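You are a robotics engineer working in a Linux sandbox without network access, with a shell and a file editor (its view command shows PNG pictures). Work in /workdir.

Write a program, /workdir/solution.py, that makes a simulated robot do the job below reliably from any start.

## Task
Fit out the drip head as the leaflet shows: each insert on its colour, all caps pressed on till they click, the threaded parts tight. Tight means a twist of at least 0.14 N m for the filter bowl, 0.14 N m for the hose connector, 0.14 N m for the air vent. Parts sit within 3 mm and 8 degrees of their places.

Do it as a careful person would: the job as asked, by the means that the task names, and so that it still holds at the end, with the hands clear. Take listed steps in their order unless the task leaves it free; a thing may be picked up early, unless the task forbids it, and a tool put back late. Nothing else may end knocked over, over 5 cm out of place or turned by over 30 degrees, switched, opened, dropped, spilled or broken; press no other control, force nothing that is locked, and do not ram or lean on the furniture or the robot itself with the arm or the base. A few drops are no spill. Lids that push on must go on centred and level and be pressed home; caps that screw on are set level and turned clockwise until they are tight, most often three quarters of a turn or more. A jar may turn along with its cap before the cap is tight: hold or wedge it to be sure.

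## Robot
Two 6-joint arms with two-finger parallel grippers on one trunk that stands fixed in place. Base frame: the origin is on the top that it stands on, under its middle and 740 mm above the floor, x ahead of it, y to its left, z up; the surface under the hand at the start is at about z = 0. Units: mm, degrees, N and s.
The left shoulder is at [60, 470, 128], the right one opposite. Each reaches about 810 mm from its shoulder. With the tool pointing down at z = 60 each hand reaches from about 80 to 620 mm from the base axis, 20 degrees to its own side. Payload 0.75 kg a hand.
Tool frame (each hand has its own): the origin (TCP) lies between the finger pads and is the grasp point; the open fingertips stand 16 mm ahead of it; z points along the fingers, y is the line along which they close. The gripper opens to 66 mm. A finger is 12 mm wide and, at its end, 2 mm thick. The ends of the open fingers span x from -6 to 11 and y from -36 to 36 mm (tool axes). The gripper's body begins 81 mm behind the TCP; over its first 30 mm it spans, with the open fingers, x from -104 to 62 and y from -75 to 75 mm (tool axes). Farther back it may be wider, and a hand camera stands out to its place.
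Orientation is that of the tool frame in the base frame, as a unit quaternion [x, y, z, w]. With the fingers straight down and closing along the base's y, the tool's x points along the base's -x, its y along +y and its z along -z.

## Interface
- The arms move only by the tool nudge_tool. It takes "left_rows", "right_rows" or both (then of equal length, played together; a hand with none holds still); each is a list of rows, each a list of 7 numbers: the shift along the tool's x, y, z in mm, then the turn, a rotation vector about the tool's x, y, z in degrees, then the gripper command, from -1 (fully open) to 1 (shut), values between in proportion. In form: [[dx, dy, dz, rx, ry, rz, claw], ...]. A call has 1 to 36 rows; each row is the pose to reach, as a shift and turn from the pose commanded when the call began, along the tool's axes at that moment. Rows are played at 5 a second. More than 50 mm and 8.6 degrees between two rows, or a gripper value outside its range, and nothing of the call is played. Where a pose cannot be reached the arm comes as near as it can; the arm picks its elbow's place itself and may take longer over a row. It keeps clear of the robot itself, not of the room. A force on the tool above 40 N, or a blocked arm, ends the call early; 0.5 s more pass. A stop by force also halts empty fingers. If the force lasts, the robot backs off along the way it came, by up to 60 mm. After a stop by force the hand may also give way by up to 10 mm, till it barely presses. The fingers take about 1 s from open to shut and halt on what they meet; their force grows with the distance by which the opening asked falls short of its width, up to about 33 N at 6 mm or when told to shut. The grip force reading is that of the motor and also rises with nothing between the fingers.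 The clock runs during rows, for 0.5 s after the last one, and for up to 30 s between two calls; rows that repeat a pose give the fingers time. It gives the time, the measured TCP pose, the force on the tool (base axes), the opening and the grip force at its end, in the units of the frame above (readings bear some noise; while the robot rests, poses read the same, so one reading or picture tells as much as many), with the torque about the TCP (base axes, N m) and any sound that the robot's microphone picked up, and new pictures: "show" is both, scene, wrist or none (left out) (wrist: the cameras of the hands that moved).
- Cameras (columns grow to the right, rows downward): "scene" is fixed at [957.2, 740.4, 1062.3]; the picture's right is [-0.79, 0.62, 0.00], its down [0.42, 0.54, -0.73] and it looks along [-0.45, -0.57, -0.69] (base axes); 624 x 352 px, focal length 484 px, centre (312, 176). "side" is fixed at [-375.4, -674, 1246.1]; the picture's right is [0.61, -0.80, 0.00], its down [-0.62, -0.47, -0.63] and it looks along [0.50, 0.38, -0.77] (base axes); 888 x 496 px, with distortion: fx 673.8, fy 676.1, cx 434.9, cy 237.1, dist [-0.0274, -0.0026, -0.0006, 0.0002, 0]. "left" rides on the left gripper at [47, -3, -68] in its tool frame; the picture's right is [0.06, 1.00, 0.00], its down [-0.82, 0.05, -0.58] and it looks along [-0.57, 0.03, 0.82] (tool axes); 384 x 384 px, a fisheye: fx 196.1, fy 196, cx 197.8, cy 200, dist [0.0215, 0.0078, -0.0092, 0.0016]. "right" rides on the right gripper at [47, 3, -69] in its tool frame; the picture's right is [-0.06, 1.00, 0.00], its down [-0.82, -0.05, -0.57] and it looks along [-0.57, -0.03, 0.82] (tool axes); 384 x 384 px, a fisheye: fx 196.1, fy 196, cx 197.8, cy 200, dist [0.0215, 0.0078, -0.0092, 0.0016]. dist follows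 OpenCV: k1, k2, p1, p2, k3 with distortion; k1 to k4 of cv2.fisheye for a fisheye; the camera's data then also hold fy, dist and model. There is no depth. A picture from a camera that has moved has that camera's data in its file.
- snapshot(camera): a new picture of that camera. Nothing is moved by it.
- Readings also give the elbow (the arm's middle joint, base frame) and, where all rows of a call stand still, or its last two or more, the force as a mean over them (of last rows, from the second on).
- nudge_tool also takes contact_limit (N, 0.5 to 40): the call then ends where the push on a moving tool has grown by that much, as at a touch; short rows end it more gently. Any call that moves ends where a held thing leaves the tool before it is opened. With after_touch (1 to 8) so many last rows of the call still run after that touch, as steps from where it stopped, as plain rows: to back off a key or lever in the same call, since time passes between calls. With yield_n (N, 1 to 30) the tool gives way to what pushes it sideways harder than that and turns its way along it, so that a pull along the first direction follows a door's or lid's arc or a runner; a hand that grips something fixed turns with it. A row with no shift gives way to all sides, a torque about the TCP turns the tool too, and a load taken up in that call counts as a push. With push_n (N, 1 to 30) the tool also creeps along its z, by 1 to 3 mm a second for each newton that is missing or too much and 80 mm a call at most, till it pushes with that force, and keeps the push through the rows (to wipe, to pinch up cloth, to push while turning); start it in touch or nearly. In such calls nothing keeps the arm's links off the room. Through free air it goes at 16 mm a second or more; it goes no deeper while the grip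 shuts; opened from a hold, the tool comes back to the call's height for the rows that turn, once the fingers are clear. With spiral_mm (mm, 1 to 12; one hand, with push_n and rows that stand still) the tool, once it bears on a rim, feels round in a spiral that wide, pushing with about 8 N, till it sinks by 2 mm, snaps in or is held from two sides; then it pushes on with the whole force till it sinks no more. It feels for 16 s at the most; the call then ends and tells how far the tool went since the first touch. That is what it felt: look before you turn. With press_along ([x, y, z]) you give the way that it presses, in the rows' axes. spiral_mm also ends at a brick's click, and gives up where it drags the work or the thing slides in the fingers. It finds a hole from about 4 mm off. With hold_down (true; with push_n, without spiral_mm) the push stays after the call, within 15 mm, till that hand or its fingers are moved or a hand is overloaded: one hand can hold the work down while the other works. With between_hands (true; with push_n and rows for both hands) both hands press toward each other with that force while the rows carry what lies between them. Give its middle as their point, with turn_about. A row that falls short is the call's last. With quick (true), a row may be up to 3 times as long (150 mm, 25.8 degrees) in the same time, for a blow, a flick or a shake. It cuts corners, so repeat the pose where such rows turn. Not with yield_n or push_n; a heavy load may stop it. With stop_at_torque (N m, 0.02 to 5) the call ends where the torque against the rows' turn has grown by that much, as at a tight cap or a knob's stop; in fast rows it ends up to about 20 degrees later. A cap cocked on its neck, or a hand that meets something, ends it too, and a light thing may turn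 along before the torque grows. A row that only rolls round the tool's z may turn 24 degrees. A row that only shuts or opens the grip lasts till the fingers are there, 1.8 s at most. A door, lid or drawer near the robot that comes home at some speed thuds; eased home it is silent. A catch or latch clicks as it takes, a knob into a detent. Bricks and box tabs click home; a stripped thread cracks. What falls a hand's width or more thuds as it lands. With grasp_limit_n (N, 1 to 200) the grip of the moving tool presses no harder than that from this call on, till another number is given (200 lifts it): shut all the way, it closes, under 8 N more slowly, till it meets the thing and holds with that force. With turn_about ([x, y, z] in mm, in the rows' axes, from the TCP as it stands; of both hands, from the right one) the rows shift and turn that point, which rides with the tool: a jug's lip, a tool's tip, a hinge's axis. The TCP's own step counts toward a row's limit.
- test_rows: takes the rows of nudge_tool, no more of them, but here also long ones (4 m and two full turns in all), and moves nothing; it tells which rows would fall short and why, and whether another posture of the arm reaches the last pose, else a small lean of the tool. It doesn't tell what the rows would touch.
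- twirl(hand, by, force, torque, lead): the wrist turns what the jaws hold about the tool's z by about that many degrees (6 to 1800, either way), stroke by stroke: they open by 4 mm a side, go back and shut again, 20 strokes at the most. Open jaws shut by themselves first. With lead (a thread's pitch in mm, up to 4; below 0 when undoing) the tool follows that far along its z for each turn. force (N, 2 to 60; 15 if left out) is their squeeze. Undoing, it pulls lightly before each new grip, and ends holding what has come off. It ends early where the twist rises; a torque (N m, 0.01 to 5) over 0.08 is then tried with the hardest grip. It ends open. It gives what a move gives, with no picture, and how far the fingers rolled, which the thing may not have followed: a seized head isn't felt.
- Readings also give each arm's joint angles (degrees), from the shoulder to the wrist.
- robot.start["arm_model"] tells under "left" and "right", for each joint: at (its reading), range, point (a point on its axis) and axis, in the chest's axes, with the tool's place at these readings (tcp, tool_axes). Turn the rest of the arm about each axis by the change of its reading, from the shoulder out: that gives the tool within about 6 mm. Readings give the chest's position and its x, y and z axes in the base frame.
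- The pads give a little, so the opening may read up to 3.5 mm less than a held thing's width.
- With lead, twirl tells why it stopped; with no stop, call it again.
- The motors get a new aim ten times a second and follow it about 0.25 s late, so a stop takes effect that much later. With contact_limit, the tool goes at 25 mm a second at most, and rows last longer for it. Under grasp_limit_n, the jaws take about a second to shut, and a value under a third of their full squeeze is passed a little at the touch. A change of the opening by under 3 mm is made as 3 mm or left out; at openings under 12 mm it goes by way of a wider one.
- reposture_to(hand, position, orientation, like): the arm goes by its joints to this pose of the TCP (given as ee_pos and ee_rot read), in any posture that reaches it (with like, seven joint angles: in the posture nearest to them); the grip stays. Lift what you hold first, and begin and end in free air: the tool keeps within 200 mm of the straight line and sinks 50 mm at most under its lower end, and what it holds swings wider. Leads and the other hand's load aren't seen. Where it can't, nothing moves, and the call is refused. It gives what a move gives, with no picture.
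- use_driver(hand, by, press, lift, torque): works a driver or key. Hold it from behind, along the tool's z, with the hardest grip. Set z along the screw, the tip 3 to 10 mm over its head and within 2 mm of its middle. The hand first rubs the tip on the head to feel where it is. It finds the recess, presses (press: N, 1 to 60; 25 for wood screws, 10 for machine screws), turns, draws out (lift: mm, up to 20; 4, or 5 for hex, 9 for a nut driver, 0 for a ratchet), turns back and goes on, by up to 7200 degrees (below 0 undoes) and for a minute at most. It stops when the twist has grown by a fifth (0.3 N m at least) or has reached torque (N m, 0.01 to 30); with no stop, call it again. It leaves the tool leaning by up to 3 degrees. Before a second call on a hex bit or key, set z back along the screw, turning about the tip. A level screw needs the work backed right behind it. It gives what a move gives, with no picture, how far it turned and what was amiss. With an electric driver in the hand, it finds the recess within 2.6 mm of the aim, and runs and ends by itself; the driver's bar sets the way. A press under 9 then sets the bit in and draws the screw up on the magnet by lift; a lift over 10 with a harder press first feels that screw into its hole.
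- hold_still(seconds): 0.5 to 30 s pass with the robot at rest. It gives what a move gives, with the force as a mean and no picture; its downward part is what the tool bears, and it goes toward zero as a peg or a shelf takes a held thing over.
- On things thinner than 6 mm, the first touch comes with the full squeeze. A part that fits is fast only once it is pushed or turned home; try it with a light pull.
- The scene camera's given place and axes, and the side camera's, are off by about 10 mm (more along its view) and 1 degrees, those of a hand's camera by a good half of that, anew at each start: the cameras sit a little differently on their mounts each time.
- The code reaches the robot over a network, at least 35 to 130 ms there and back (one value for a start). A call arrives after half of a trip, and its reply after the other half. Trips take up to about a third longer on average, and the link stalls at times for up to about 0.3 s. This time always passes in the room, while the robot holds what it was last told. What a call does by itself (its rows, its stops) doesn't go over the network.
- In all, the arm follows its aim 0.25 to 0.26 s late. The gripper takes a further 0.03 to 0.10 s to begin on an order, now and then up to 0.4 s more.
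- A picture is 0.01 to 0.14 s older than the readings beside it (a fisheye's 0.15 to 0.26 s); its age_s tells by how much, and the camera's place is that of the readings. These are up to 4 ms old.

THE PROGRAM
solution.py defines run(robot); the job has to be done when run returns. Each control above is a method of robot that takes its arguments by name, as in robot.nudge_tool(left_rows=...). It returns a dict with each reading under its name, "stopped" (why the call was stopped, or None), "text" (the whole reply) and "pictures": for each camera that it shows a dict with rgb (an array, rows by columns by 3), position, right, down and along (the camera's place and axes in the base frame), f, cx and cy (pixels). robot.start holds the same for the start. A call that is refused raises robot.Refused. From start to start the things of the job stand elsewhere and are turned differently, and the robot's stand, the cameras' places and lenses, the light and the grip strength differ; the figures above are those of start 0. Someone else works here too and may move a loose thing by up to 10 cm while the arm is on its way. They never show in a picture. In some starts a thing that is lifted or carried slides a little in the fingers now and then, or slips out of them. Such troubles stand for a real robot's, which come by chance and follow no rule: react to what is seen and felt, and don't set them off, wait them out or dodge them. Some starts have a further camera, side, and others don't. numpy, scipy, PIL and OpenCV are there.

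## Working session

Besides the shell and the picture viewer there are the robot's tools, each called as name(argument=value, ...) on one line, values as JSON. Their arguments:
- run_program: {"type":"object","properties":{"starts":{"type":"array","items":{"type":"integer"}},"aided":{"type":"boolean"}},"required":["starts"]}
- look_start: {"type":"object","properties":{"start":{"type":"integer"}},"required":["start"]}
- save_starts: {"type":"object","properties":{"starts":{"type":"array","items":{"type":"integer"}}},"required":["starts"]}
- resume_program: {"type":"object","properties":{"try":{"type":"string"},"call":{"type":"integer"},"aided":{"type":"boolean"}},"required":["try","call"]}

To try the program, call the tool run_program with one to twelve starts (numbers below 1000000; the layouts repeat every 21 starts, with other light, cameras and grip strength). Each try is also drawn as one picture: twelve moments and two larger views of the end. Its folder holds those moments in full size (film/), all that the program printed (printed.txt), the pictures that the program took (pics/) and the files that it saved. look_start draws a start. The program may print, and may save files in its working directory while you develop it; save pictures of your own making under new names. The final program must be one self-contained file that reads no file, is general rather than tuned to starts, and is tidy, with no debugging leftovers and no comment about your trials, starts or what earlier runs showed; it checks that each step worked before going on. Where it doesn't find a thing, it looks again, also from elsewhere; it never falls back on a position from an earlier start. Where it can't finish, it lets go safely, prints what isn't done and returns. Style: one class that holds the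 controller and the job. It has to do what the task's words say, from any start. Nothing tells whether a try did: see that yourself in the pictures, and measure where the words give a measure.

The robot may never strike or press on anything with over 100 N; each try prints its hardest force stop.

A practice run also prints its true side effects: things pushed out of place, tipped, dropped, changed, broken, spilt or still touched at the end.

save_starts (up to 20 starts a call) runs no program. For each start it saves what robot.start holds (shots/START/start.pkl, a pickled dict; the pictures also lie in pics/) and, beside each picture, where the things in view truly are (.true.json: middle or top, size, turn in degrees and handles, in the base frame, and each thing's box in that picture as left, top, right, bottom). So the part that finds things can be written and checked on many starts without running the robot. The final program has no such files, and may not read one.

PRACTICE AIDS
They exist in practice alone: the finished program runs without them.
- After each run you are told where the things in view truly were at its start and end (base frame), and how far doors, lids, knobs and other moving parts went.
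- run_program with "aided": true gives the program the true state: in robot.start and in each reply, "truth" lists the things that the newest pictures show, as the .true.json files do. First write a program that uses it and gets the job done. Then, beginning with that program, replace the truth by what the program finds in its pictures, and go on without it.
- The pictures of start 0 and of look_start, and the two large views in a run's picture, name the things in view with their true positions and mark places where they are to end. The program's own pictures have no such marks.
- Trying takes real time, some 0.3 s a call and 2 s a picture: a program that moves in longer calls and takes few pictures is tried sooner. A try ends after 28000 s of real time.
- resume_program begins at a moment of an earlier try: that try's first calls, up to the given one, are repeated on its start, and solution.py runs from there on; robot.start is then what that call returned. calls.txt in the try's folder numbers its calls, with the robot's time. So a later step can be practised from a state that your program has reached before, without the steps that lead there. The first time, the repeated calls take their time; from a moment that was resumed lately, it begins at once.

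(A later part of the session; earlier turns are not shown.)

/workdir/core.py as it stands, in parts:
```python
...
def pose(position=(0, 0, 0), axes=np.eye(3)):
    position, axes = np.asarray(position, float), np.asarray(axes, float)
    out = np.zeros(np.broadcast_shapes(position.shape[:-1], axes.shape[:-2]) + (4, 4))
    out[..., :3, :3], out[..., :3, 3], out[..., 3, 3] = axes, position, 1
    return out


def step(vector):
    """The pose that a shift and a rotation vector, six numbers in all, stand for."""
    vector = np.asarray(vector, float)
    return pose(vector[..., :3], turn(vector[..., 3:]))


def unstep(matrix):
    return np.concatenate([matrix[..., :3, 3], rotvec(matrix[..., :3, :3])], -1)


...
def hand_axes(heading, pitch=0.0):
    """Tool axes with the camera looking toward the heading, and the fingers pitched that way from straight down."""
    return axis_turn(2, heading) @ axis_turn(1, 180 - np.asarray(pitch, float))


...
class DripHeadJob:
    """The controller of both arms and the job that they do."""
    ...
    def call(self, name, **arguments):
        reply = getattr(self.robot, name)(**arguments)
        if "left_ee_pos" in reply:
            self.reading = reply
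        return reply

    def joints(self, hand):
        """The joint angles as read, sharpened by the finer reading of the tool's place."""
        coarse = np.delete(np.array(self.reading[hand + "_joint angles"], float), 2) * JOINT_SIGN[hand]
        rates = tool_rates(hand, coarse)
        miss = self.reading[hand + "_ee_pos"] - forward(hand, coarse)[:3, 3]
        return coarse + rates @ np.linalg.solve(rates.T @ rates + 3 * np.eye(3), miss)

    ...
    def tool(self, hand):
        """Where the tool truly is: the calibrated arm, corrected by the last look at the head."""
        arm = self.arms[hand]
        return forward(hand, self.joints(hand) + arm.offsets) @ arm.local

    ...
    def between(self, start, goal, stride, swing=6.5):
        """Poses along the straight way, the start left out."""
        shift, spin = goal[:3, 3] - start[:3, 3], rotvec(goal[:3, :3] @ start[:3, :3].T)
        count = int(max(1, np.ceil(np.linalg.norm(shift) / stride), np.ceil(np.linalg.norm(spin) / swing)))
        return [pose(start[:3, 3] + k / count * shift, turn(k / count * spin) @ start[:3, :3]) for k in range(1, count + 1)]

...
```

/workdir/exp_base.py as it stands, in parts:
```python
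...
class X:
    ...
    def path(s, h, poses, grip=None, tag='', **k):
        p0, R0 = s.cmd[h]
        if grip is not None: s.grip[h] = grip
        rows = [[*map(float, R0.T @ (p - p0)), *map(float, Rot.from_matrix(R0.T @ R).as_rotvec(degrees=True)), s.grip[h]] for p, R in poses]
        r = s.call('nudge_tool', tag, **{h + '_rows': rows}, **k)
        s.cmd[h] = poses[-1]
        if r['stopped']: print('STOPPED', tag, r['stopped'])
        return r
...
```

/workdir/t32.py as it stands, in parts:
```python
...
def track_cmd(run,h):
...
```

```bash
cd /workdir && python3 - <<'E'
from t32 import *
for h in HANDS:
  for o in track_cmd('006_start8',h):
    if o.tag in('cal','survey','find'): continue
    A=np.vstack([o.A0,o.A]); 
    print(h[0],o.n,o.tag,len(o.A),'dA',(o.A[-1]-o.A0),'dq',(o.q1-o.q0),'REB' if o.reb else '')
E
```

```text
l 1  24 dA [  0.9  -19.32  52.06  -0.   -33.64  55.29] dq [  0.82 -17.71  51.33  -0.03 -33.15  55.  ] 
l 2  1 dA [ 0.06 -0.   -0.   -0.    0.    0.  ] dq [ 0.12 -0.2   0.32  0.01 -0.19  0.4 ] 
l 3  1 dA [ 0.06 -0.   -0.   -0.    0.    0.  ] dq [ 0.04 -0.07  0.09 -0.02 -0.02  0.  ] 
l 4  1 dA [ 0.06 -0.   -0.   -0.    0.    0.  ] dq [ 0.09 -0.01 -0.01 -0.   -0.    0.1 ] 
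l 5  1 dA [ 0.06 -0.   -0.   -0.    0.    0.  ] dq [ 0.01 -0.03  0.    0.    0.02  0.  ] 
l 6  1 dA [ 0.06 -0.   -0.   -0.    0.    0.  ] dq [ 0.02 -0.01 -0.01  0.01 -0.   -0.2 ] 
l 7  1 dA [ 0.06 -0.   -0.   -0.    0.    0.  ] dq [ 0.01 -0.04  0.02  0.01 -0.01  0.  ] 
l 8  1 dA [ 0.06 -0.   -0.   -0.    0.    0.  ] dq [ 0.01 -0.03  0.    0.    0.02  0.  ] 
l 9  1 dA [-0.06  0.    0.    0.   -0.   -0.  ] dq [-0.   -0.02 -0.01  0.    0.01  0.  ] 
l 10  1 dA [-0.06  0.    0.    0.   -0.   -0.  ] dq [ 0.   -0.02  0.11  0.    0.02 -0.1 ] 
l 11  1 dA [-0.06  0.    0.    0.   -0.   -0.  ] dq [-0.01 -0.04  0.05 -0.   -0.07  0.  ] 
l 12  1 dA [-0.06  0.    0.    0.   -0.   -0.  ] dq [-0.01 -0.01  0.   -0.    0.01  0.  ] 
l 13  1 dA [-0.06  0.    0.    0.   -0.   -0.  ] dq [-0.   -0.01 -0.    0.    0.   -0.1 ] 
l 14  1 dA [-0.06  0.    0.    0.   -0.   -0.  ] dq [-0.1  -0.02 -0.01  0.1   0.    0.  ] 
l 15  1 dA [-0.06  0.    0.    0.   -0.   -0.  ] dq [ 0.01 -0.02  0.01  0.    0.02  0.  ] 
l 16  1 dA [-0.06  0.    0.    0.   -0.   -0.  ] dq [-0.07 -0.03  0.02  0.01 -0.02  0.  ] 
l 17  1 dA [-0.06  0.    0.    0.   -0.   -0.  ] dq [-0.16 -0.01  0.01 -0.02  0.02  0.  ] 
l 18  1 dA [-0.06  0.    0.    0.   -0.   -0.  ] dq [-0.06 -0.02 -0.01  0.02 -0.    0.  ] 
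l 19  1 dA [-0.06  0.    0.    0.   -0.   -0.  ] dq [-0.01 -0.02  0.   -0.    0.01  0.  ] 
l 20  1 dA [-0.06  0.    0.    0.   -0.   -0.  ] dq [-0.01 -0.01  0.   -0.    0.01  0.  ] 
l 21  1 dA [-0.06  0.    0.    0.   -0.   -0.  ] dq [-0.01 -0.04  0.01 -0.   -0.02  0.  ] 
l 22  1 dA [-0.06  0.    0.    0.   -0.   -0.  ] dq [-0.11 -0.03  0.1   0.09 -0.18  0.1 ] 
l 23  1 dA [ 0.06 -0.   -0.   -0.    0.    0.  ] dq [-0.02 -0.    0.   -0.01  0.    0.  ] 
l 24  1 dA [ 0.06 -0.   -0.   -0.    0.    0.  ] dq [-0.01 -0.04  0.04  0.04 -0.03  0.1 ] 
l 25  1 dA [ 0.06 -0.   -0.   -0.    0.    0.  ] dq [-0.   -0.01 -0.    0.    0.    0.  ] 
l 26  1 dA [ 0.06 -0.   -0.   -0.    0.    0.  ] dq [ 0.   -0.04  0.02 -0.   -0.02  0.1 ] 
l 27  1 dA [ 0.06 -0.   -0.   -0.    0.    0.  ] dq [ 0.11  0.01 -0.03 -0.04  0.07  0.  ] 
l 28  1 dA [ 0.06 -0.   -0.   -0.    0.    0.  ] dq [ 0.12  0.02 -0.05  0.01  0.03  0.  ] 
l 29  1 dA [ 0.06 -0.   -0.   -0.    0.    0.  ] dq [-0.   -0.02 -0.01  0.    0.01  0.  ] 
l 30  1 dA [ 0.    0.25 -0.   -0.    0.    0.  ] dq [ 0.03 -0.01  0.    0.01  0.01  0.  ] 
l 31  1 dA [ 0.    0.25 -0.   -0.    0.    0.  ] dq [ 0.08 -0.05  0.11 -0.01 -0.16  0.  ] 
l 32  1 dA [ 0.    0.25 -0.   -0.    0.    0.  ] dq [ 0.03 -0.02  0.02 -0.09 -0.02  0.  ] 
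l 33  1 dA [ 0.    0.25 -0.   -0.    0.    0.  ] dq [-0.    0.01 -0.03  0.    0.03  0.  ] 
l 34  1 dA [ 0.    0.25 -0.   -0.    0.    0.  ] dq [-0.   -0.02 -0.03 -0.   -0.02  0.  ] 
l 35  1 dA [ 0.    0.25 -0.   -0.    0.    0.  ] dq [ 0.02  0.04 -0.18  0.01  0.3   0.  ] 
l 36  1 dA [ 0.    0.25 -0.   -0.    0.    0.  ] dq [ 0.01  0.06  0.02  0.01 -0.11  0.  ] 
l 37  1 dA [ 0.    0.25 -0.   -0.    0.    0.  ] dq [-0.01 -0.    0.26 -0.   -0.43  0.  ] 
l 38  1 dA [-0.   -0.25  0.    0.   -0.   -0.  ] dq [ 0.    0.04  0.03 -0.   -0.05  0.  ] 
l 39  1 dA [-0.   -0.25  0.    0.   -0.   -0.  ] dq [ 0.01  0.01 -0.01  0.    0.29  0.  ] 
l 40  1 dA [-0.   -0.25  0.    0.   -0.   -0.  ] dq [ 0.    0.02  0.03  0.   -0.18  0.  ] 
l 41  1 dA [-0.   -0.25  0.    0.   -0.   -0.  ] dq [-0.    0.01  0.02 -0.    0.01  0.  ] 
l 42  1 dA [-0.   -0.25  0.    0.   -0.   -0.  ] dq [-0.01 -0.   -0.03 -0.    0.27  0.  ] 
l 43  1 dA [-0.   -0.25  0.    0.   -0.   -0.  ] dq [-0.02 -0.02  0.08 -0.01 -0.31  0.  ] 
l 44  1 dA [-0.   -0.25  0.    0.   -0.   -0.  ] dq [-0.01 -0.01  0.   -0.    0.01  0.  ] 
l 45  1 dA [-0.   -0.25  0.    0.   -0.   -0.  ] dq [-0.   -0.02 -0.01 -0.    0.2   0.  ] 
l 46  1 dA [-0.   -0.25  0.    0.   -0.   -0.  ] dq [ 0.01 -0.02 -0.    0.01  0.01  0.  ] 
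l 47  1 dA [-0.   -0.25  0.    0.   -0.   -0.  ] dq [-0.04  0.01 -0.04 -0.02 -0.01  0.  ] 
l 48  1 dA [-0.   -0.25  0.    0.   -0.   -0.  ] dq [-0.   -0.47 -0.03 -0.    0.11  0.  ] 
l 49  1 dA [-0.   -0.25  0.    0.   -0.   -0.  ] dq [ 0.01 -0.11 -0.04  0.    0.07  0.  ] 
l 50  1 dA [-0.   -0.25  0.    0.   -0.   -0.  ] dq [-0.02 -0.46  0.04 -0.01 -0.19  0.  ] 
l 51  1 dA [-0.   -0.25  0.    0.   -0.   -0.  ] dq [ 0.   -0.04 -0.01  0.    0.11  0.  ] 
l 52  1 dA [-0.   -0.25  0.    0.   -0.   -0.  ] dq [-0.01 -0.29 -0.   -0.   -0.21  0.  ] 
l 53  1 dA [-0.   -0.25  0.    0.   -0.   -0.  ] dq [-0.03 -0.11 -0.04  0.03  0.17  0.  ] 
l 54  1 dA [ 0.    0.25 -0.   -0.    0.    0.  ] dq [-0.   -0.18  0.06 -0.    0.04  0.  ] 
l 55  1 dA [ 0.    0.25 -0.   -0.    0.    0.  ] dq [ 0.02 -0.03  0.03 -0.04 -0.14  0.  ] 
l 56  1 dA [ 0.    0.25 -0.   -0.    0.    0.  ] dq [ 0.   -0.03  0.02 -0.   -0.02  0.  ] 
l 57  1 dA [ 0.    0.25 -0.   -0.    0.    0.  ] dq [-0.   -0.01  0.01 -0.   -0.08  0.  ] 
l 58  1 dA [ 0.    0.25 -0.   -0.    0.    0.  ] dq [-0.01 -0.    0.01 -0.    0.01  0.  ] 
l 59  1 dA [ 0.    0.25 -0.   -0.    0.    0.  ] dq [ 0.02 -0.03  0.31  0.01 -0.17  0.  ] 
l 60  1 dA [ 0.    0.25 -0.   -0.    0.    0.  ] dq [0.03 0.01 0.01 0.11 0.   0.  ] 
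l 61  1 dA [ 0.    0.25 -0.   -0.    0.    0.  ] dq [-0.    0.    0.02 -0.    0.01  0.  ] 
l 62  1 dA [ 0.    0.    0.18 -0.    0.   -0.  ] dq [-0.    0.02  0.01  0.04 -0.    0.  ] 
l 63  1 dA [ 0.    0.    0.18 -0.    0.   -0.  ] dq [-0.02 -0.02  0.41 -0.01 -0.08  0.  ] 
l 64  1 dA [ 0.    0.    0.18 -0.    0.   -0.  ] dq [ 0.02  0.01  0.   -0.03 -0.    0.  ] 
l 65  1 dA [ 0.    0.    0.18 -0.    0.   -0.  ] dq [ 0.   -0.02  0.27  0.   -0.01  0.  ] 
l 66  1 dA [ 0.    0.    0.18 -0.    0.   -0.  ] dq [ 0.    0.06  0.2   0.   -0.03  0.  ] 
l 67  1 dA [ 0.    0.    0.18 -0.    0.   -0.  ] dq [ 0.01  0.    0.19  0.   -0.01  0.  ] 
l 68  1 dA [ 0.    0.    0.18 -0.    0.   -0.  ] dq [-0.04 -0.01  0.35  0.03  0.02  0.  ] 
l 69  1 dA [ 0.    0.    0.18 -0.    0.   -0.  ] dq [ 0.02 -0.    0.06 -0.03 -0.01  0.  ] 
l 70  1 dA [-0.   -0.   -0.18  0.   -0.    0.  ] dq [-0.01  0.01 -0.03 -0.01  0.23  0.  ] 
l 71  1 dA [-0.   -0.   -0.18  0.   -0.    0.  ] dq [ 0.03  0.02 -0.01  0.01 -0.12  0.  ] 
l 72  1 dA [-0.   -0.   -0.18  0.   -0.    0.  ] dq [-0.01  0.03 -0.26 -0.    0.14  0.  ] 
l 73  1 dA [-0.   -0.   -0.18  0.   -0.    0.  ] dq [-0.01 -0.   -0.25 -0.01  0.04  0.  ] 
l 74  1 dA [-0.   -0.   -0.18  0.   -0.    0.  ] dq [ 0.   -0.01 -0.02  0.   -0.01  0.  ] 
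l 75  1 dA [-0.   -0.   -0.18  0.   -0.    0.  ] dq [ 0.03  0.05 -0.44  0.01  0.02  0.  ] 
l 76  1 dA [-0.   -0.   -0.18  0.   -0.    0.  ] dq [-0.03 -0.02 -0.12 -0.01 -0.01  0.  ] 
l 77  1 dA [-0.   -0.   -0.18  0.   -0.    0.  ] dq [ 0.   -0.01 -0.02  0.   -0.01  0.  ] 
l 78  1 dA [-0.   -0.   -0.18  0.   -0.    0.  ] dq [-0.    0.02 -0.07 -0.    0.02  0.  ] 
l 79  1 dA [-0.   -0.   -0.18  0.   -0.    0.  ] dq [ 0.    0.01 -0.44  0.    0.14  0.  ] 
l 80  1 dA [-0.   -0.   -0.18  0.   -0.    0.  ] dq [-0.   -0.02 -0.35 -0.   -0.03  0.  ] 
l 81  1 dA [-0.   -0.   -0.18  0.   -0.    0.  ] dq [ 0.   -0.   -0.02  0.   -0.01  0.  ] 
l 82  1 dA [-0.   -0.   -0.18  0.   -0.    0.  ] dq [-0.01  0.03 -0.2  -0.01 -0.01  0.  ] 
l 83  1 dA [-0.   -0.   -0.18  0.   -0.    0.  ] dq [-0.    0.04 -0.09 -0.    0.04  0.  ] 
l 84  1 dA [-0.   -0.   -0.18  0.   -0.    0.  ] dq [-0.01 -0.02 -0.24  0.04 -0.02  0.  ] 
l 85  1 dA [-0.   -0.   -0.18  0.   -0.    0.  ] dq [-0.01  0.01 -0.29 -0.    0.    0.  ] 
l 86  1 dA [ 0.    0.    0.18 -0.    0.   -0.  ] dq [ 0.   -0.   -0.02  0.   -0.01  0.  ] 
l 87  1 dA [ 0.    0.    0.18 -0.    0.   -0.  ] dq [-0.   -0.01  0.01 -0.   -0.08  0.  ] 
l 88  1 dA [ 0.    0.    0.18 -0.    0.   -0.  ] dq [-0.01  0.06  0.34 -0.01 -0.2   0.  ] 
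l 89  1 dA [ 0.    0.    0.18 -0.    0.   -0.  ] dq [-0.   -0.    0.08 -0.   -0.01  0.  ] 
l 90  1 dA [ 0.    0.    0.18 -0.    0.   -0.  ] dq [ 0.01  0.    0.04  0.   -0.05  0.  ] 
l 91  1 dA [ 0.    0.    0.18 -0.    0.   -0.  ] dq [-0.    0.    0.02 -0.    0.01  0.  ] 
l 92  1 dA [ 0.    0.    0.18 -0.    0.   -0.  ] dq [-0.02 -0.03  0.17 -0.21  0.07  0.  ] 
l 93  1 dA [ 0.    0.    0.18 -0.    0.   -0.  ] dq [0.   0.06 0.25 0.   0.03 0.  ] 
l 94  1 dA [ 0.   0.   0.   0.1  0.  -0. ] dq [0.01 0.   0.01 0.   0.01 0.  ] 
l 95  1 dA [ 0.   0.   0.   0.1  0.  -0. ] dq [-0.    0.01  0.02 -0.    0.01  0.  ] 
l 96  1 dA [-0.   0.   0.   0.1  0.  -0. ] dq [-0.02 -0.03  0.01  0.49  0.02 -0.1 ] 
l 97  1 dA [ 0.   0.   0.   0.1  0.  -0. ] dq [ 0.02  0.01  0.   -0.09  0.1   0.  ] 
l 98  1 dA [ 0.   0.   0.   0.1  0.  -0. ] dq [ 0.01  0.01 -0.    0.   -0.01  0.  ] 
l 99  1 dA [ 0.  -0.   0.   0.1  0.  -0. ] dq [ 0.01  0.02 -0.01  0.    0.03  0.  ] 
l 100  1 dA [ 0.   0.   0.   0.1  0.  -0. ] dq [-0.03 -0.    0.18  0.19 -0.11  0.  ] 
l 101  1 dA [ 0.   0.   0.  -0.1 -0.   0. ] dq [0.01 0.01 0.02 0.   0.   0.  ] 
l 102  1 dA [ 0.  -0.   0.  -0.1 -0.   0. ] dq [ 0.02 -0.05  0.25  0.01 -0.11  0.  ] 
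l 103  1 dA [-0.   0.   0.  -0.1 -0.   0. ] dq [ 0.   -0.    0.04 -0.   -0.06  0.  ] 
l 104  1 dA [-0.   0.   0.  -0.1 -0.   0. ] dq [ 0.07  0.01 -0.02 -0.31  0.07  0.1 ] 
l 105  1 dA [ 0.   0.   0.  -0.1 -0.   0. ] dq [0. 0. 0. 0. 0. 0.] 
l 106  1 dA [-0.   0.   0.  -0.1 -0.   0. ] dq [0. 0. 0. 0. 0. 0.] 
l 107  1 dA [ 0.   0.   0.  -0.1 -0.   0. ] dq [-0.08  0.01  0.03  0.01  0.02  0.  ] 
l 108  1 dA [ 0.   0.  -0.  -0.1 -0.   0. ] dq [-0.04  0.01  0.   -0.02 -0.    0.  ] 
l 109  1 dA [ 0.  -0.   0.  -0.1 -0.   0. ] dq [-0.01 -0.    0.01 -0.    0.01  0.  ] 
l 110  1 dA [ 0.   0.   0.  -0.1 -0.   0. ] dq [ 0.01  0.04 -0.03 -0.3  -0.04  0.  ] 
l 111  1 dA [ 0.   0.  -0.  -0.1 -0.   0. ] dq [-0.   -0.01 -0.    0.    0.    0.  ] 
l 112  1 dA [-0.  -0.   0.  -0.1 -0.   0. ] dq [-0.01  0.02 -0.03 -0.    0.07  0.  ] 
l 113  1 dA [ 0.  -0.   0.  -0.1 -0.   0. ] dq [ 0.02 -0.02 -0.05 -0.29  0.15  0.  ] 
l 114  1 dA [ 0.   0.  -0.  -0.1 -0.   0. ] dq [ 0.01  0.   -0.01  0.   -0.01  0.  ] 
l 115  1 dA [-0.  -0.   0.   0.1  0.  -0. ] dq [ 0.   -0.01 -0.   -0.    0.    0.  ] 
l 116  1 dA [-0.   0.   0.   0.1  0.  -0. ] dq [ 0.01  0.   -0.01  0.   -0.01  0.1 ] 
l 117  1 dA [ 0.   0.   0.   0.1  0.  -0. ] dq [0.12 0.   0.03 0.01 0.13 0.1 ] 
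l 118  1 dA [-0.   0.   0.   0.1  0.  -0. ] dq [ 0.01  0.02 -0.05  0.    0.03  0.  ] 
l 119  1 dA [ 0.   0.   0.   0.1  0.  -0. ] dq [ 0.01  0.02 -0.05  0.    0.05  0.  ] 
l 120  1 dA [ 0.  -0.  -0.   0.1  0.  -0. ] dq [ 0.03 -0.01 -0.    0.07  0.    0.  ] 
l 121  1 dA [-0.   0.   0.   0.1  0.  -0. ] dq [-0.04 -0.01 -0.02  0.13 -0.01  0.  ] 
l 122  1 dA [ 0.   -0.    0.   -0.    0.12  0.  ] dq [-0.01  0.02 -0.05 -0.    0.03  0.  ] 
l 123  1 dA [-0.    0.    0.   -0.    0.12  0.  ] dq [-0.01  0.02 -0.05 -0.    0.05  0.  ] 
l 124  1 dA [ 0.    0.    0.   -0.    0.12  0.  ] dq [-0.    0.01  0.    0.   -0.    0.  ] 
l 125  1 dA [ 0.    0.   -0.   -0.    0.12  0.  ] dq [0.01 0.   0.01 0.   0.01 0.  ] 
l 126  1 dA [ 0.    0.    0.   -0.    0.12  0.  ] dq [-0.02 -0.01  0.37 -0.01 -0.12  0.  ] 
l 127  1 dA [ 0.    0.   -0.   -0.    0.12  0.  ] dq [-0.04  0.01  0.01  0.18  0.   -0.1 ] 
l 128  1 dA [ 0.    0.   -0.   -0.    0.12  0.  ] dq [-0.01  0.01  0.01 -0.    0.    0.  ] 
l 129  1 dA [-0.   -0.    0.   -0.    0.12  0.  ] dq [-0.01 -0.03  0.03 -0.01  0.54 -0.2 ] 
l 130  1 dA [ 0.    0.   -0.    0.   -0.12 -0.  ] dq [ 0.01  0.02 -0.03  0.    0.07 -0.1 ] 
l 131  1 dA [ 0.   -0.    0.    0.   -0.12 -0.  ] dq [ 0.   -0.   -0.02  0.   -0.01  0.  ] 
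l 132  1 dA [-0.    0.   -0.    0.   -0.12 -0.  ] dq [-0.01  0.02 -0.05 -0.    0.03  0.  ] 
l 133  1 dA [ 0.    0.   -0.    0.   -0.12 -0.  ] dq [-0.05  0.01 -0.05  0.12 -0.3   0.  ] 
l 134  1 dA [ 0.    0.    0.    0.   -0.12 -0.  ] dq [-0.01  0.01 -0.01 -0.   -0.01  0.  ] 
l 135  1 dA [ 0.    0.   -0.    0.   -0.12 -0.  ] dq [-0.01 -0.01 -0.02 -0.   -0.    0.  ] 
l 136  1 dA [ 0.    0.    0.    0.   -0.12 -0.  ] dq [-0.01  0.   -0.24 -0.    0.05  0.  ] 
l 137  1 dA [ 0.   -0.    0.    0.   -0.12 -0.  ] dq [-0.01  0.01 -0.01 -0.   -0.01  0.  ] 
l 138  1 dA [ 0.    0.    0.    0.   -0.12 -0.  ] dq [ 0.    0.01  0.03  0.   -0.78  0.  ] 
l 139  1 dA [-0.    0.    0.    0.   -0.12 -0.  ] dq [-0.01 -0.02  0.05 -0.   -0.03  0.  ] 
l 140  1 dA [ 0.    0.    0.    0.   -0.12 -0.  ] dq [ 0.    0.01  0.   -0.   -0.    0.  ] 
l 141  1 dA [ 0.    0.    0.    0.   -0.12 -0.  ] dq [0. 0. 0. 0. 0. 0.] 
l 142  1 dA [ 0.   -0.    0.    0.   -0.12 -0.  ] dq [-0.01  0.01 -0.02 -0.   -0.02  0.  ] 
l 143  1 dA [ 0.    0.    0.    0.   -0.12 -0.  ] dq [ 0.    0.01  0.   -0.   -0.    0.  ] 
l 144  1 dA [ 0.    0.    0.    0.   -0.12 -0.  ] dq [ 0.   -0.02  0.04 -0.   -0.06  0.  ] 
l 145  1 dA [ 0.    0.   -0.    0.   -0.12 -0.  ] dq [-0.05 -0.02  0.09  0.12 -0.5  -0.1 ] 
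l 146  1 dA [-0.    0.    0.   -0.    0.12  0.  ] dq [ 0.    0.01  0.   -0.   -0.    0.  ] 
l 147  1 dA [ 0.    0.    0.   -0.    0.12  0.  ] dq [-0.01  0.02  0.01 -0.    0.    0.  ] 
l 148  1 dA [-0.    0.    0.   -0.    0.12  0.  ] dq [ 0.02 -0.01  0.28  0.01 -0.11  0.  ] 
l 149  1 dA [ 0.    0.    0.   -0.    0.12  0.  ] dq [0.01 0.   0.01 0.   0.01 0.  ] 
l 150  1 dA [ 0.    0.    0.   -0.    0.12  0.  ] dq [ 0.16 -0.01  0.01 -0.32  0.31  0.2 ] 
l 151  1 dA [ 0.   -0.   -0.   -0.    0.12  0.  ] dq [ 0.   -0.   -0.02  0.   -0.01  0.  ] 
l 152  1 dA [-0.   -0.    0.   -0.    0.12  0.  ] dq [ 0.03 -0.    0.01  0.01  0.01  0.  ] 
l 153  1 dA [ 0.   -0.    0.   -0.    0.12  0.  ] dq [-0.02 -0.02 -0.02  0.19  0.09  0.  ] 
l 154  1 dA [ 0.    0.   -0.   -0.    0.    0.12] dq [0. 0. 0. 0. 0. 0.] 
l 155  1 dA [ 0.    0.   -0.    0.    0.    0.12] dq [-0.    0.    0.02 -0.    0.01  0.  ] 
l 156  1 dA [0.   0.   0.   0.   0.   0.12] dq [-0.    0.   -0.01 -0.    0.09  0.2 ] 
l 157  1 dA [-0.    0.    0.    0.    0.    0.12] dq [ 0.   -0.02  0.02 -0.   -0.02  0.2 ] 
l 158  1 dA [0.   0.   0.   0.   0.   0.12] dq [-0.    0.    0.02 -0.    0.01  0.  ] 
l 159  1 dA [0.   0.   0.   0.   0.   0.12] dq [0. 0. 0. 0. 0. 0.] 
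l 160  1 dA [ 0.    0.   -0.   -0.    0.    0.12] dq [0.  0.  0.  0.  0.  0.2] 
l 161  1 dA [-0.   -0.    0.    0.   -0.   -0.12] dq [-0.   -0.01 -0.    0.    0.    0.2 ] 
l 162  1 dA [ 0.    0.   -0.   -0.    0.   -0.12] dq [ 0.03 -0.   -0.   -0.09 -0.    0.  ] 
l 163  1 dA [ 0.    0.    0.    0.    0.   -0.12] dq [-0.01 -0.   -0.01 -0.   -0.01  0.  ] 
l 164  1 dA [ 0.    0.    0.    0.    0.   -0.12] dq [ 0.   0.   0.   0.   0.  -0.3] 
l 165  1 dA [-0.    0.   -0.    0.    0.   -0.12] dq [ 0.   0.   0.   0.   0.  -0.1] 
l 166  1 dA [ 0.    0.    0.    0.    0.   -0.12] dq [ 0.01 -0.01  0.01  0.    0.01  0.  ] 
l 167  1 dA [ 0.    0.    0.    0.    0.   -0.12] dq [0. 0. 0. 0. 0. 0.] 
l 168  1 dA [ 0.    0.    0.   -0.    0.   -0.12] dq [-0.   -0.01 -0.    0.    0.   -0.2 ] 
< truncated lines 169-258 >
...1 ] 
l 259  1 dA [ 0.   -0.   -0.18  0.    0.   -0.  ] dq [ 0.01 -0.02 -0.16  0.    0.03  0.  ] 
l 260  1 dA [ 0.   -0.   -0.18  0.    0.   -0.  ] dq [-0.01  0.05 -0.19 -0.   -0.02  0.1 ] 
l 261  1 dA [ 0.   -0.   -0.18  0.    0.   -0.  ] dq [ 0.    0.04 -0.13  0.    0.06 -0.1 ] 
l 262  1 dA [ 0.   -0.   -0.18  0.    0.   -0.  ] dq [-0.02 -0.02 -0.16 -0.01 -0.03  0.1 ] 
l 263  1 dA [ 0.   -0.   -0.18  0.    0.   -0.  ] dq [ 0.    0.03 -0.36  0.    0.06  0.  ] 
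l 264  1 dA [ 0.   -0.   -0.18  0.    0.   -0.  ] dq [-0.   -0.   -0.02 -0.   -0.01 -0.1 ] 
l 265  1 dA [ 0.   -0.   -0.18  0.    0.   -0.  ] dq [ 0.01  0.   -0.14  0.01 -0.06  0.  ] 
l 266  1 dA [ 0.   -0.   -0.18  0.    0.   -0.  ] dq [-0.01 -0.01 -0.14 -0.01 -0.02  0.1 ] 
l 267  1 dA [-0.    0.    0.18 -0.   -0.    0.  ] dq [-0.    0.03 -0.06 -0.    0.01 -0.1 ] 
l 268  1 dA [-0.    0.    0.18 -0.   -0.    0.  ] dq [-0.    0.02 -0.01 -0.   -0.02  0.  ] 
l 269  1 dA [-0.    0.    0.18 -0.   -0.    0.  ] dq [ 0.04  0.    0.   -0.08  0.    0.2 ] 
l 270  1 dA [-0.    0.    0.18 -0.   -0.    0.  ] dq [-0.   -0.06  0.3  -0.   -0.07  0.  ] 
l 271  1 dA [-0.    0.    0.18 -0.   -0.    0.  ] dq [0.01 0.02 0.03 0.1  0.   0.  ] 
l 272  1 dA [-0.    0.    0.18 -0.   -0.    0.  ] dq [-0.01  0.01  0.19 -0.01 -0.01 -0.1 ] 
l 273  1 dA [-0.    0.    0.18 -0.   -0.    0.  ] dq [-0.01  0.01  0.45 -0.   -0.04  0.1 ] 
l 274  1 dA [-0.    0.    0.18 -0.   -0.    0.  ] dq [ 0.02  0.    0.1  -0.09 -0.    0.  ] 
l 275  1 dA [-0.   0.  -0.   0.1  0.  -0. ] dq [ 0.   -0.02  0.05  0.   -0.05  0.  ] 
l 276  1 dA [ 0.   0.   0.   0.1  0.  -0. ] dq [0.01 0.03 0.04 0.1  0.14 0.  ] 
l 277  1 dA [-0.   0.  -0.   0.1  0.  -0. ] dq [-0.04 -0.   -0.    0.08 -0.    0.  ] 
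l 278  1 dA [-0.  -0.   0.   0.1  0.  -0. ] dq [ 0.   -0.01  0.01  0.    0.02  0.  ] 
l 279  1 dA [ 0.   0.  -0.   0.1  0.  -0. ] dq [-0.    0.01  0.    0.   -0.    0.  ] 
l 280  1 dA [-0.   0.  -0.   0.1  0.  -0. ] dq [ 0.01 -0.02  0.    0.31  0.01 -0.2 ] 
l 281  1 dA [ 0.   0.  -0.   0.1  0.  -0. ] dq [ 0.01  0.02 -0.    0.   -0.01  0.  ] 
l 282  1 dA [ 0.  -0.   0.  -0.1 -0.   0. ] dq [0.   0.   0.02 0.   0.01 0.  ] 
l 283  1 dA [ 0.   0.  -0.  -0.1 -0.   0. ] dq [0.01 0.01 0.01 0.01 0.   0.  ] 
l 284  1 dA [-0.   0.   0.  -0.1 -0.   0. ] dq [-0.01  0.   -0.01 -0.01 -0.01  0.  ] 
l 285  1 dA [-0.   0.  -0.  -0.1 -0.   0. ] dq [-0.   -0.01 -0.    0.    0.    0.  ] 
l 286  1 dA [ 0.  -0.   0.  -0.1 -0.   0. ] dq [-0.   0.  -0.  -0.1 -0.   0.1] 
l 287  1 dA [-0.   0.  -0.  -0.1 -0.   0. ] dq [ 0.01 -0.01 -0.01  0.   -0.    0.  ] 
l 288  1 dA [ 0.   0.   0.  -0.1 -0.   0. ] dq [-0.   0.  -0.  -0.1 -0.  -0.3] 
l 289  1 dA [-0.   0.  -0.  -0.1 -0.   0. ] dq [-0.14  0.01  0.01 -0.02  0.   -0.2 ] 
l 290  1 dA [ 0.   0.   0.  -0.1 -0.   0. ] dq [ 0.04  0.03 -0.01 -0.58 -0.02  0.4 ] 
l 291  1 dA [ 0.  -0.   0.  -0.1 -0.   0. ] dq [ 0.07 -0.   -0.02 -0.12 -0.01  0.  ] 
l 292  1 dA [ 0.   0.  -0.  -0.1 -0.   0. ] dq [-0.01  0.   -0.01 -0.01 -0.01  0.  ] 
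l 293  1 dA [ 0.   0.   0.  -0.1 -0.   0. ] dq [0.   0.   0.02 0.   0.01 0.  ] 
l 294  1 dA [ 0.   0.   0.  -0.1 -0.   0. ] dq [-0.    0.01  0.    0.   -0.    0.  ] 
l 295  1 dA [ 0.   0.  -0.  -0.1 -0.   0. ] dq [-0.04 -0.01  0.01  0.04  0.01  0.  ] 
l 296  1 dA [ 0.  -0.   0.   0.1  0.  -0. ] dq [-0.    0.01  0.    0.   -0.    0.  ] 
l 297  1 dA [-0.  -0.   0.   0.1  0.  -0. ] dq [ 0.    0.02 -0.02 -0.    0.03  0.  ] 
l 298  1 dA [ 0.   0.   0.   0.1  0.  -0. ] dq [ 0.05 -0.03  0.03 -0.02 -0.02  0.  ] 
l 299  1 dA [ 0.  -0.   0.   0.1  0.  -0. ] dq [ 0.    0.02 -0.02 -0.    0.03  0.  ] 
l 300  1 dA [ 0.   0.   0.   0.1  0.  -0. ] dq [-0.   -0.   -0.02 -0.   -0.01  0.  ] 
l 301  1 dA [ 0.   0.  -0.   0.1  0.  -0. ] dq [ 0.01 -0.03 -0.    0.31  0.02 -0.1 ] 
l 302  1 dA [ 0.   0.   0.   0.1  0.  -0. ] dq [-0.04 -0.   -0.    0.08 -0.    0.  ] 
l 303  1 dA [-0.    0.    0.   -0.    0.12  0.  ] dq [0. 0. 0. 0. 0. 0.] 
l 304  1 dA [ 0.   -0.    0.   -0.    0.12  0.  ] dq [-0.08  0.01  0.03  0.01  0.01 -0.1 ] 
l 305  1 dA [-0.    0.   -0.   -0.    0.12  0.  ] dq [ 0.1  -0.02  0.08 -0.2  -0.    0.2 ] 
l 306  1 dA [-0.   -0.    0.   -0.    0.12  0.  ] dq [-0.04  0.02 -0.03  0.18  0.17  0.  ] 
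l 307  1 dA [ 0.    0.   -0.   -0.    0.12  0.  ] dq [ 0.    0.   -0.01  0.    0.19  0.  ] 
l 308  1 dA [ 0.   -0.    0.   -0.    0.12  0.  ] dq [-0.    0.02 -0.03  0.    0.03  0.  ] 
l 309  1 dA [-0.   -0.    0.   -0.    0.12  0.  ] dq [ 0.03 -0.01  0.02  0.12  0.22 -0.1 ] 
l 310  1 dA [ 0.    0.   -0.   -0.    0.12  0.  ] dq [-0.07 -0.01  0.01  0.02  0.01  0.  ] 
l 311  1 dA [ 0.    0.    0.    0.   -0.12 -0.  ] dq [ 0.   -0.01  0.03 -0.   -0.04  0.  ] 
l 312  1 dA [ 0.    0.   -0.    0.   -0.12 -0.  ] dq [-0.    0.01 -0.03  0.    0.04  0.  ] 
l 313  1 dA [-0.   -0.    0.    0.   -0.12 -0.  ] dq [ 0.01 -0.    0.01  0.01  0.01  0.  ] 
l 314  1 dA [-0.    0.   -0.    0.   -0.12 -0.  ] dq [0. 0. 0. 0. 0. 0.] 
l 315  1 dA [-0.    0.    0.    0.   -0.12 -0.  ] dq [ 0.02  0.    0.02  0.01 -0.16  0.  ] 
l 316  1 dA [ 0.   -0.    0.    0.   -0.12 -0.  ] dq [-0.01  0.03 -0.04 -0.01  0.03  0.  ] 
l 317  1 dA [ 0.    0.   -0.    0.   -0.12 -0.  ] dq [-0.   -0.   -0.02 -0.   -0.01  0.  ] 
l 318  1 dA [ 0.   -0.    0.    0.   -0.12 -0.  ] dq [ 0.01 -0.01 -0.01  0.   -0.    0.  ] 
l 319  1 dA [-0.    0.    0.    0.   -0.12 -0.  ] dq [-0.03 -0.    0.    0.08 -0.5   0.  ] 
l 320  1 dA [ 0.   -0.    0.    0.   -0.12 -0.  ] dq [ 0.01  0.02 -0.02  0.   -0.02  0.  ] 
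l 321  1 dA [ 0.    0.    0.    0.   -0.12 -0.  ] dq [-0.    0.02 -0.05 -0.    0.02  0.  ] 
l 322  1 dA [-0.    0.   -0.    0.   -0.12 -0.  ] dq [ 0.01 -0.01 -0.01  0.   -0.    0.  ] 
l 323  1 dA [-0.   -0.    0.    0.   -0.12 -0.  ] dq [-0.03  0.   -0.02 -0.02 -0.02  0.  ] 
l 324  1 dA [ 0.    0.    0.    0.   -0.12 -0.  ] dq [ 0.09 -0.01  0.13 -0.2  -0.87  0.3 ] 
l 325  1 dA [ 0.   -0.    0.    0.   -0.12 -0.  ] dq [ 0.   -0.01  0.03  0.   -0.14  0.  ] 
l 326  1 dA [ 0.   -0.    0.    0.   -0.12 -0.  ] dq [-0.01 -0.01  0.01 -0.    0.01  0.  ] 
l 327  1 dA [-0.    0.   -0.   -0.    0.12  0.  ] dq [0.01 0.01 0.01 0.01 0.   0.  ] 
l 328  1 dA [ 0.   -0.    0.   -0.    0.12  0.  ] dq [-0.    0.01 -0.01 -0.   -0.02  0.  ] 
l 329  1 dA [ 0.   -0.    0.   -0.    0.12  0.  ] dq [0. 0. 0. 0. 0. 0.] 
l 330  1 dA [ 0.   -0.    0.   -0.    0.12  0.  ] dq [ 0.03 -0.02  0.04  0.12  0.24  0.  ] 
l 331  1 dA [ 0.    0.    0.   -0.    0.12  0.  ] dq [-0.    0.02 -0.03  0.    0.04 -0.1 ] 
l 332  1 dA [-0.    0.   -0.   -0.    0.12  0.  ] dq [-0.04  0.   -0.   -0.02 -0.   -0.1 ] 
l 333  1 dA [-0.   -0.    0.   -0.    0.12  0.  ] dq [-0.03 -0.03  0.04  0.04 -0.03  0.  ] 
l 334  1 dA [ 0.   -0.    0.   -0.    0.12  0.  ] dq [ 0.06 -0.   -0.02 -0.32  0.49  0.3 ] 
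l 335  1 dA [-0.    0.   -0.    0.    0.    0.12] dq [ 0.06 -0.01  0.01 -0.02  0.01  0.  ] 
l 336  1 dA [ 0.    0.    0.   -0.    0.    0.12] dq [ 0.01 -0.01 -0.01  0.   -0.    0.  ] 
l 337  1 dA [ 0.    0.   -0.   -0.    0.    0.12] dq [-0.    0.02 -0.03  0.    0.04  0.  ] 
l 338  1 dA [0.   0.   0.   0.   0.   0.12] dq [ 0.08  0.02 -0.05 -0.06  0.05  0.1 ] 
l 339  1 dA [-0.    0.   -0.    0.    0.    0.12] dq [-0.03  0.03  0.02  0.39 -0.01  0.  ] 
l 340  1 dA [0.   0.   0.   0.   0.   0.12] dq [0. 0. 0. 0. 0. 0.] 
l 341  1 dA [ 0.    0.   -0.    0.    0.    0.12] dq [-0.    0.01  0.    0.   -0.    0.  ] 
l 342  1 dA [ 0.    0.   -0.    0.    0.   -0.12] dq [-0.09  0.03 -0.02  0.01  0.03  0.  ] 
l 343  1 dA [ 0.    0.   -0.    0.    0.   -0.12] dq [-0.01 -0.01 -0.01 -0.01 -0.    0.  ] 
l 344  1 dA [ 0.    0.    0.    0.    0.   -0.12] dq [-0.02 -0.01 -0.02 -0.11 -0.01  0.1 ] 
l 345  1 dA [ 0.    0.   -0.    0.    0.   -0.12] dq [ 0.01  0.01 -0.01  0.   -0.01  0.  ] 
l 346  1 dA [ 0.    0.    0.    0.    0.   -0.12] dq [ 0.01  0.02 -0.04  0.    0.03  0.  ] 
l 347  1 dA [ 0.    0.   -0.    0.    0.   -0.12] dq [ 0.04 -0.01 -0.01 -0.18  0.   -0.1 ] 
l 348  1 dA [ 0.   -0.    0.   -0.    0.   -0.12] dq [ 0.02  0.02 -0.04 -0.04  0.06  0.  ] 
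l 349  1 dA [-0.    0.   -0.    0.    0.   -0.12] dq [ 0.01  0.01 -0.01  0.   -0.01  0.  ] 
l 350  1 dA [ 0.    0.    0.    0.    0.   -0.12] dq [-0.01 -0.01 -0.01 -0.01 -0.   -0.2 ] 
l 351  1 dA [ 0.   -0.    0.   -0.    0.   -0.12] dq [ 0.01  0.01  0.01  0.11  0.   -0.4 ] 
l 352  1 dA [ 0.    0.    0.   -0.    0.   -0.12] dq [-0.03  0.01 -0.01  0.08 -0.01  0.  ] 
l 353  1 dA [-0.    0.    0.    0.    0.   -0.12] dq [ 0.04  0.03 -0.04 -0.08  0.13  0.  ] 
l 354  1 dA [-0.    0.    0.    0.    0.   -0.12] dq [ 0.03 -0.01  0.01 -0.08  0.01  0.  ] 
l 355  1 dA [ 0.    0.    0.    0.    0.   -0.12] dq [ 0.02  0.   -0.    0.01 -0.    0.  ] 
l 356  1 dA [ 0.   -0.    0.   -0.    0.    0.12] dq [0. 0. 0. 0. 0. 0.] 
l 357  1 dA [0.   0.   0.   0.   0.   0.12] dq [-0.01 -0.03  0.04 -0.   -0.03 -0.2 ] 
l 358  1 dA [-0.    0.    0.    0.    0.    0.12] dq [0.   0.   0.02 0.   0.01 0.  ] 
l 359  1 dA [-0.    0.    0.    0.    0.    0.12] dq [ 0.01  0.04  0.21  0.01 -0.12  0.  ] 
l 360  1 dA [ 0.    0.    0.   -0.    0.    0.12] dq [0.   0.   0.02 0.   0.01 0.  ] 
l 361  1 dA [ 0.    0.    0.   -0.    0.    0.12] dq [0.01 0.01 0.01 0.01 0.   0.5 ] 
l 362  1 dA [0.   0.   0.   0.   0.   0.12] dq [ 0.   -0.03  0.04  0.   -0.02  0.  ] 
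l 363  17 dA [ -4.63  27.16 -39.37   0.01  12.2    0.  ] dq [ -4.73  25.97 -37.74   0.18  11.15  -0.3 ] 
l 364  7 dA [  0.     4.4    8.4    0.   -12.81  -0.  ] dq [ -0.02   5.1    6.38   0.19 -11.41  -0.1 ] 
l 365  1 dA [ 0.    0.23  0.22  0.   -0.45 -0.  ] dq [-0.07  0.23  0.34  0.01 -0.58  0.  ] 
l 366  1 dA [ 0.    0.23  0.21  0.   -0.44 -0.  ] dq [-0.02  0.27  0.03 -0.01 -0.24  0.  ] 
l 367  1 dA [ 0.    0.23  0.21  0.   -0.44 -0.  ] dq [-0.02  0.36  0.01 -0.01 -0.41  0.  ] 
l 368  1 dA [ 0.    0.24  0.2   0.   -0.44 -0.  ] dq [-0.02  0.28  0.03 -0.01 -0.26  0.  ] 
l 369  1 dA [ 0.    0.24  0.2   0.   -0.44 -0.  ] dq [-0.01  0.17  0.3  -0.   -0.49  0.  ] 
l 370  1 dA [ 0.    0.25  0.19  0.   -0.44 -0.  ] dq [-0.06  0.    0.62  0.02 -0.59 -0.1 ] 
l 371  1 dA [ 0.    0.25  0.18  0.   -0.43 -0.  ] dq [-0.01  0.29  0.06 -0.   -0.33  0.  ] 
l 372  1 dA [ 0.    0.25  0.18  0.   -0.43 -0.  ] dq [-0.04  0.33  0.13 -0.01 -0.59  0.  ] 
l 373  1 dA [ 0.    0.26  0.17  0.   -0.43 -0.  ] dq [ 0.    0.23  0.17  0.   -0.34  0.  ] 
l 374  1 dA [ 0.    0.26  0.16  0.   -0.43 -0.  ] dq [-0.    0.28  0.17  0.   -0.44  0.  ] 
l 375  1 dA [ 0.    0.26  0.16  0.   -0.42 -0.  ] dq [-0.02  0.39  0.05  0.03 -0.43  0.  ] 
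l 376  1 dA [ 0.    0.27  0.15  0.   -0.42 -0.  ] dq [ 0.01  0.11  0.03  0.01 -0.08  0.  ] 
l 377  1 dA [ 0.    0.27  0.15  0.   -0.42 -0.  ] dq [-0.   -0.03  0.08 -0.   -0.11 -0.1 ] 
l 378  1 dA [ 0.    0.28  0.14  0.   -0.42 -0.  ] dq [-0.   -0.02  0.04 -0.   -0.06  0.1 ] 
l 379  1 dA [ 0.    0.28  0.13  0.   -0.41 -0.  ] dq [-0.01 -0.13  0.24 -0.   -0.27 -0.1 ] 
l 380  1 dA [-0.   -0.28 -0.13 -0.    0.41  0.  ] dq [-0.   -0.02  0.04 -0.   -0.06  0.1 ] 
l 381  1 dA [-0.   -0.28 -0.14 -0.    0.42  0.  ] dq [ 0.    0.01 -0.04  0.    0.07  0.  ] 
l 382  1 dA [-0.   -0.27 -0.15 -0.    0.42  0.  ] dq [0. 0. 0. 0. 0. 0.] 
l 383  1 dA [-0.   -0.27 -0.15 -0.    0.42  0.  ] dq [-0.    0.01 -0.04  0.    0.04  0.  ] 
l 384  1 dA [-0.   -0.26 -0.16 -0.    0.42  0.  ] dq [-0.01 -0.02 -0.02 -0.    0.59  0.  ] 
l 385  1 dA [-0.   -0.26 -0.16 -0.    0.43  0.  ] dq [-0.    0.06 -0.13 -0.    0.4   0.  ] 
l 386  1 dA [-0.   -0.26 -0.17 -0.    0.43  0.  ] dq [ 0.01 -0.03 -0.02  0.    0.4   0.  ] 
l 387  1 dA [-0.   -0.25 -0.18 -0.    0.43  0.  ] dq [ 0.    0.01 -0.07  0.    0.22  0.  ] 
l 388  1 dA [-0.   -0.25 -0.18 -0.    0.43  0.  ] dq [-0.02 -0.04 -0.02 -0.01  0.46  0.  ] 
l 389  1 dA [-0.   -0.25 -0.19 -0.    0.44  0.  ] dq [-0.01  0.02 -0.39 -0.    0.5   0.  ] 
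l 390  1 dA [-0.   -0.24 -0.2  -0.    0.44  0.  ] dq [ 0.02 -0.03 -0.11  0.01  0.4   0.  ] 
l 391  1 dA [-0.   -0.24 -0.2  -0.    0.44  0.  ] dq [-0.01  0.   -0.26 -0.    0.53  0.  ] 
l 392  1 dA [-0.   -0.23 -0.21 -0.    0.44  0.  ] dq [-0.01 -0.05 -0.31 -0.    0.42  0.  ] 
l 393  1 dA [-0.   -0.23 -0.21 -0.    0.44  0.  ] dq [-0.01 -0.04 -0.28 -0.    0.59  0.  ] 
l 394  1 dA [-0.   -0.23 -0.22 -0.    0.45  0.  ] dq [ 0.01 -0.31 -0.13  0.01  0.38  0.  ] 
l 395  7 dA [-0.   -4.4  -8.4  -0.   12.81  0.  ] dq [-0.04 -4.81 -7.78 -0.02 12.62  0.  ] 
l 396  25 dA [  6.12 -46.88  59.81  -0.01 -12.94  -0.01] dq [  6.22 -47.57  58.24  -0.19 -12.29   0.3 ] 
l 397  9 dA [ -0.     9.4    9.16  -0.   -18.56   0.  ] dq [  0.16   8.19   9.07   0.07 -18.52  -0.2 ] 
l 398  1 dA [-0.    0.47  0.26 -0.   -0.74  0.  ] dq [-0.17  0.35  0.38  0.02 -0.78  0.  ] 
l 399  1 dA [-0.    0.48  0.26 -0.   -0.74  0.  ] dq [ 0.01  0.4   0.32  0.01 -0.69  0.  ] 
l 400  1 dA [-0.    0.49  0.25 -0.   -0.74  0.  ] dq [-0.01  0.45  0.19 -0.   -0.64  0.  ] 
l 401  1 dA [-0.    0.5   0.25 -0.   -0.74  0.  ] dq [-0.06  0.69  0.36  0.03 -1.02  0.  ] 
l 402  1 dA [-0.    0.51  0.24 -0.   -0.75  0.  ] dq [-0.    0.39  0.31 -0.   -0.73  0.  ] 
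l 403  1 dA [-0.    0.52  0.23 -0.   -0.75  0.  ] dq [ 0.01  0.46  0.23 -0.05 -0.72  0.  ] 
l 404  1 dA [-0.    0.53  0.23 -0.   -0.75  0.  ] dq [ 0.06  0.5   0.17  0.04 -0.62  0.  ] 
l 405  1 dA [-0.    0.53  0.22 -0.   -0.75  0.  ] dq [-0.03  0.65  0.14 -0.02 -0.8   0.  ] 
l 406  1 dA [-0.    0.54  0.21 -0.   -0.75  0.  ] dq [ 0.01  0.63  0.16  0.01 -0.74  0.1 ] 
l 407  1 dA [-0.    0.55  0.21 -0.   -0.76  0.  ] dq [ 0.02  0.43  0.31  0.01 -0.76  0.  ] 
l 408  1 dA [-0.    0.56  0.2  -0.   -0.76  0.  ] dq [-0.   -0.    0.03 -0.   -0.08  0.  ] 
l 409  12 dA [  0.   -15.08 -11.72   0.    26.79  -0.  ] dq [ -0.12 -13.24 -10.6   -0.11  25.47  -0.2 ] 
l 410  8 dA [ 10.62  16.15 -16.2   -0.02   0.05   0.01] dq [ 10.96  15.08 -15.82  -0.32   0.1    0.9 ] 
l 411  8 dA [ -0.01   7.79   7.93  -0.   -15.71   0.  ] dq [  0.09   8.09   6.51   0.05 -15.39  -0.3 ] 
l 412  1 dA [-0.    0.37  0.22 -0.   -0.59  0.  ] dq [-0.01  0.29  0.37 -0.01 -0.71  0.  ] 
l 413  1 dA [-0.    0.38  0.22 -0.   -0.59  0.  ] dq [-0.01  0.27  0.45 -0.   -0.65  0.  ] 
l 414  1 dA [-0.    0.38  0.21 -0.   -0.59  0.  ] dq [ 0.   0.2  0.2  0.  -0.5  0. ] 
l 415  1 dA [-0.    0.39  0.2  -0.   -0.59  0.  ] dq [ 0.02  0.44  0.06  0.01 -0.44  0.  ] 
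l 416  1 dA [-0.    0.39  0.2  -0.   -0.59  0.  ] dq [-0.05  0.27  0.23 -0.03 -0.47  0.  ] 
l 417  1 dA [-0.    0.4   0.19 -0.   -0.59  0.  ] dq [-0.18  0.44  0.2   0.01 -0.62 -0.1 ] 
l 418  1 dA [-0.    0.4   0.19 -0.   -0.59  0.  ] dq [-0.02  0.4   0.05 -0.01 -0.53  0.  ] 
l 419  1 dA [-0.    0.41  0.18 -0.   -0.59  0.  ] dq [ 0.01  0.45  0.35  0.   -0.69  0.  ] 
l 420  1 dA [-0.    0.41  0.17 -0.   -0.59  0.  ] dq [ 0.02  0.41  0.12  0.01 -0.55  0.  ] 
l 421  1 dA [-0.    0.42  0.17 -0.   -0.59  0.  ] dq [-0.    0.3   0.2  -0.   -0.54  0.  ] 
l 422  1 dA [-0.    0.42  0.16 -0.   -0.59  0.  ] dq [-0.01  0.17  0.07 -0.   -0.21  0.  ] 
l 423  1 dA [-0.    0.43  0.16 -0.   -0.59  0.  ] dq [-0.   -0.02  0.06 -0.   -0.11  0.  ] 
l 424  11 dA [  0.01 -12.59 -10.2    0.01  22.79  -0.01] dq [ 0.09 -9.91 -9.2  -0.01 21.17 -0.1 ] 
```

```bash
cd /workdir && cat > solution.py <<'E'
import sys,os; sys.path.insert(0,'/workdir')
from core import *
import pickle
def run(robot):
    s=DripHeadJob(robot); h='right'; out=[]
    C=[pose(s.tool(h)[:3,3]+(0,0,3),hand_axes(0))]
    def send(P,tag):
        rows=unstep(np.linalg.inv(C[0])@np.array(P)); C[0]=P[-1]
        r=s.call('nudge_tool',right_rows=[[*x.tolist(),-1] for x in rows]); out.append((tag,P[-1],s.joints(h),np.array(r['right_ee_pos']),np.array(r['right_ee_rot']),r['stopped']))
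    G=pose((500,-470,200),hand_axes(0))
    def goto(g): send(s.between(C[0],g,30),'go')
    for name,k,d in (('y',1,.25),('z',2,.25),('x',0,.25),('rz',5,.06),('ry',4,.06),('rx',3,.06)):
        for rep in range(2):
            v=np.zeros(6); v[k]=d
            goto(G@step(-80*v)); goto(G)
            for i in range(1,51): send([G@step(i*v)],(name,rep))
        if name in('y','z','rz'):
            for i in range(0,50,2): send([G@step((i-60)*v)]*2+[G@step((i-30)*v),G@step(i*v)],(name,2))
    pickle.dump(out,open('out.pkl','wb'))
E
```

```text
(no output)
```

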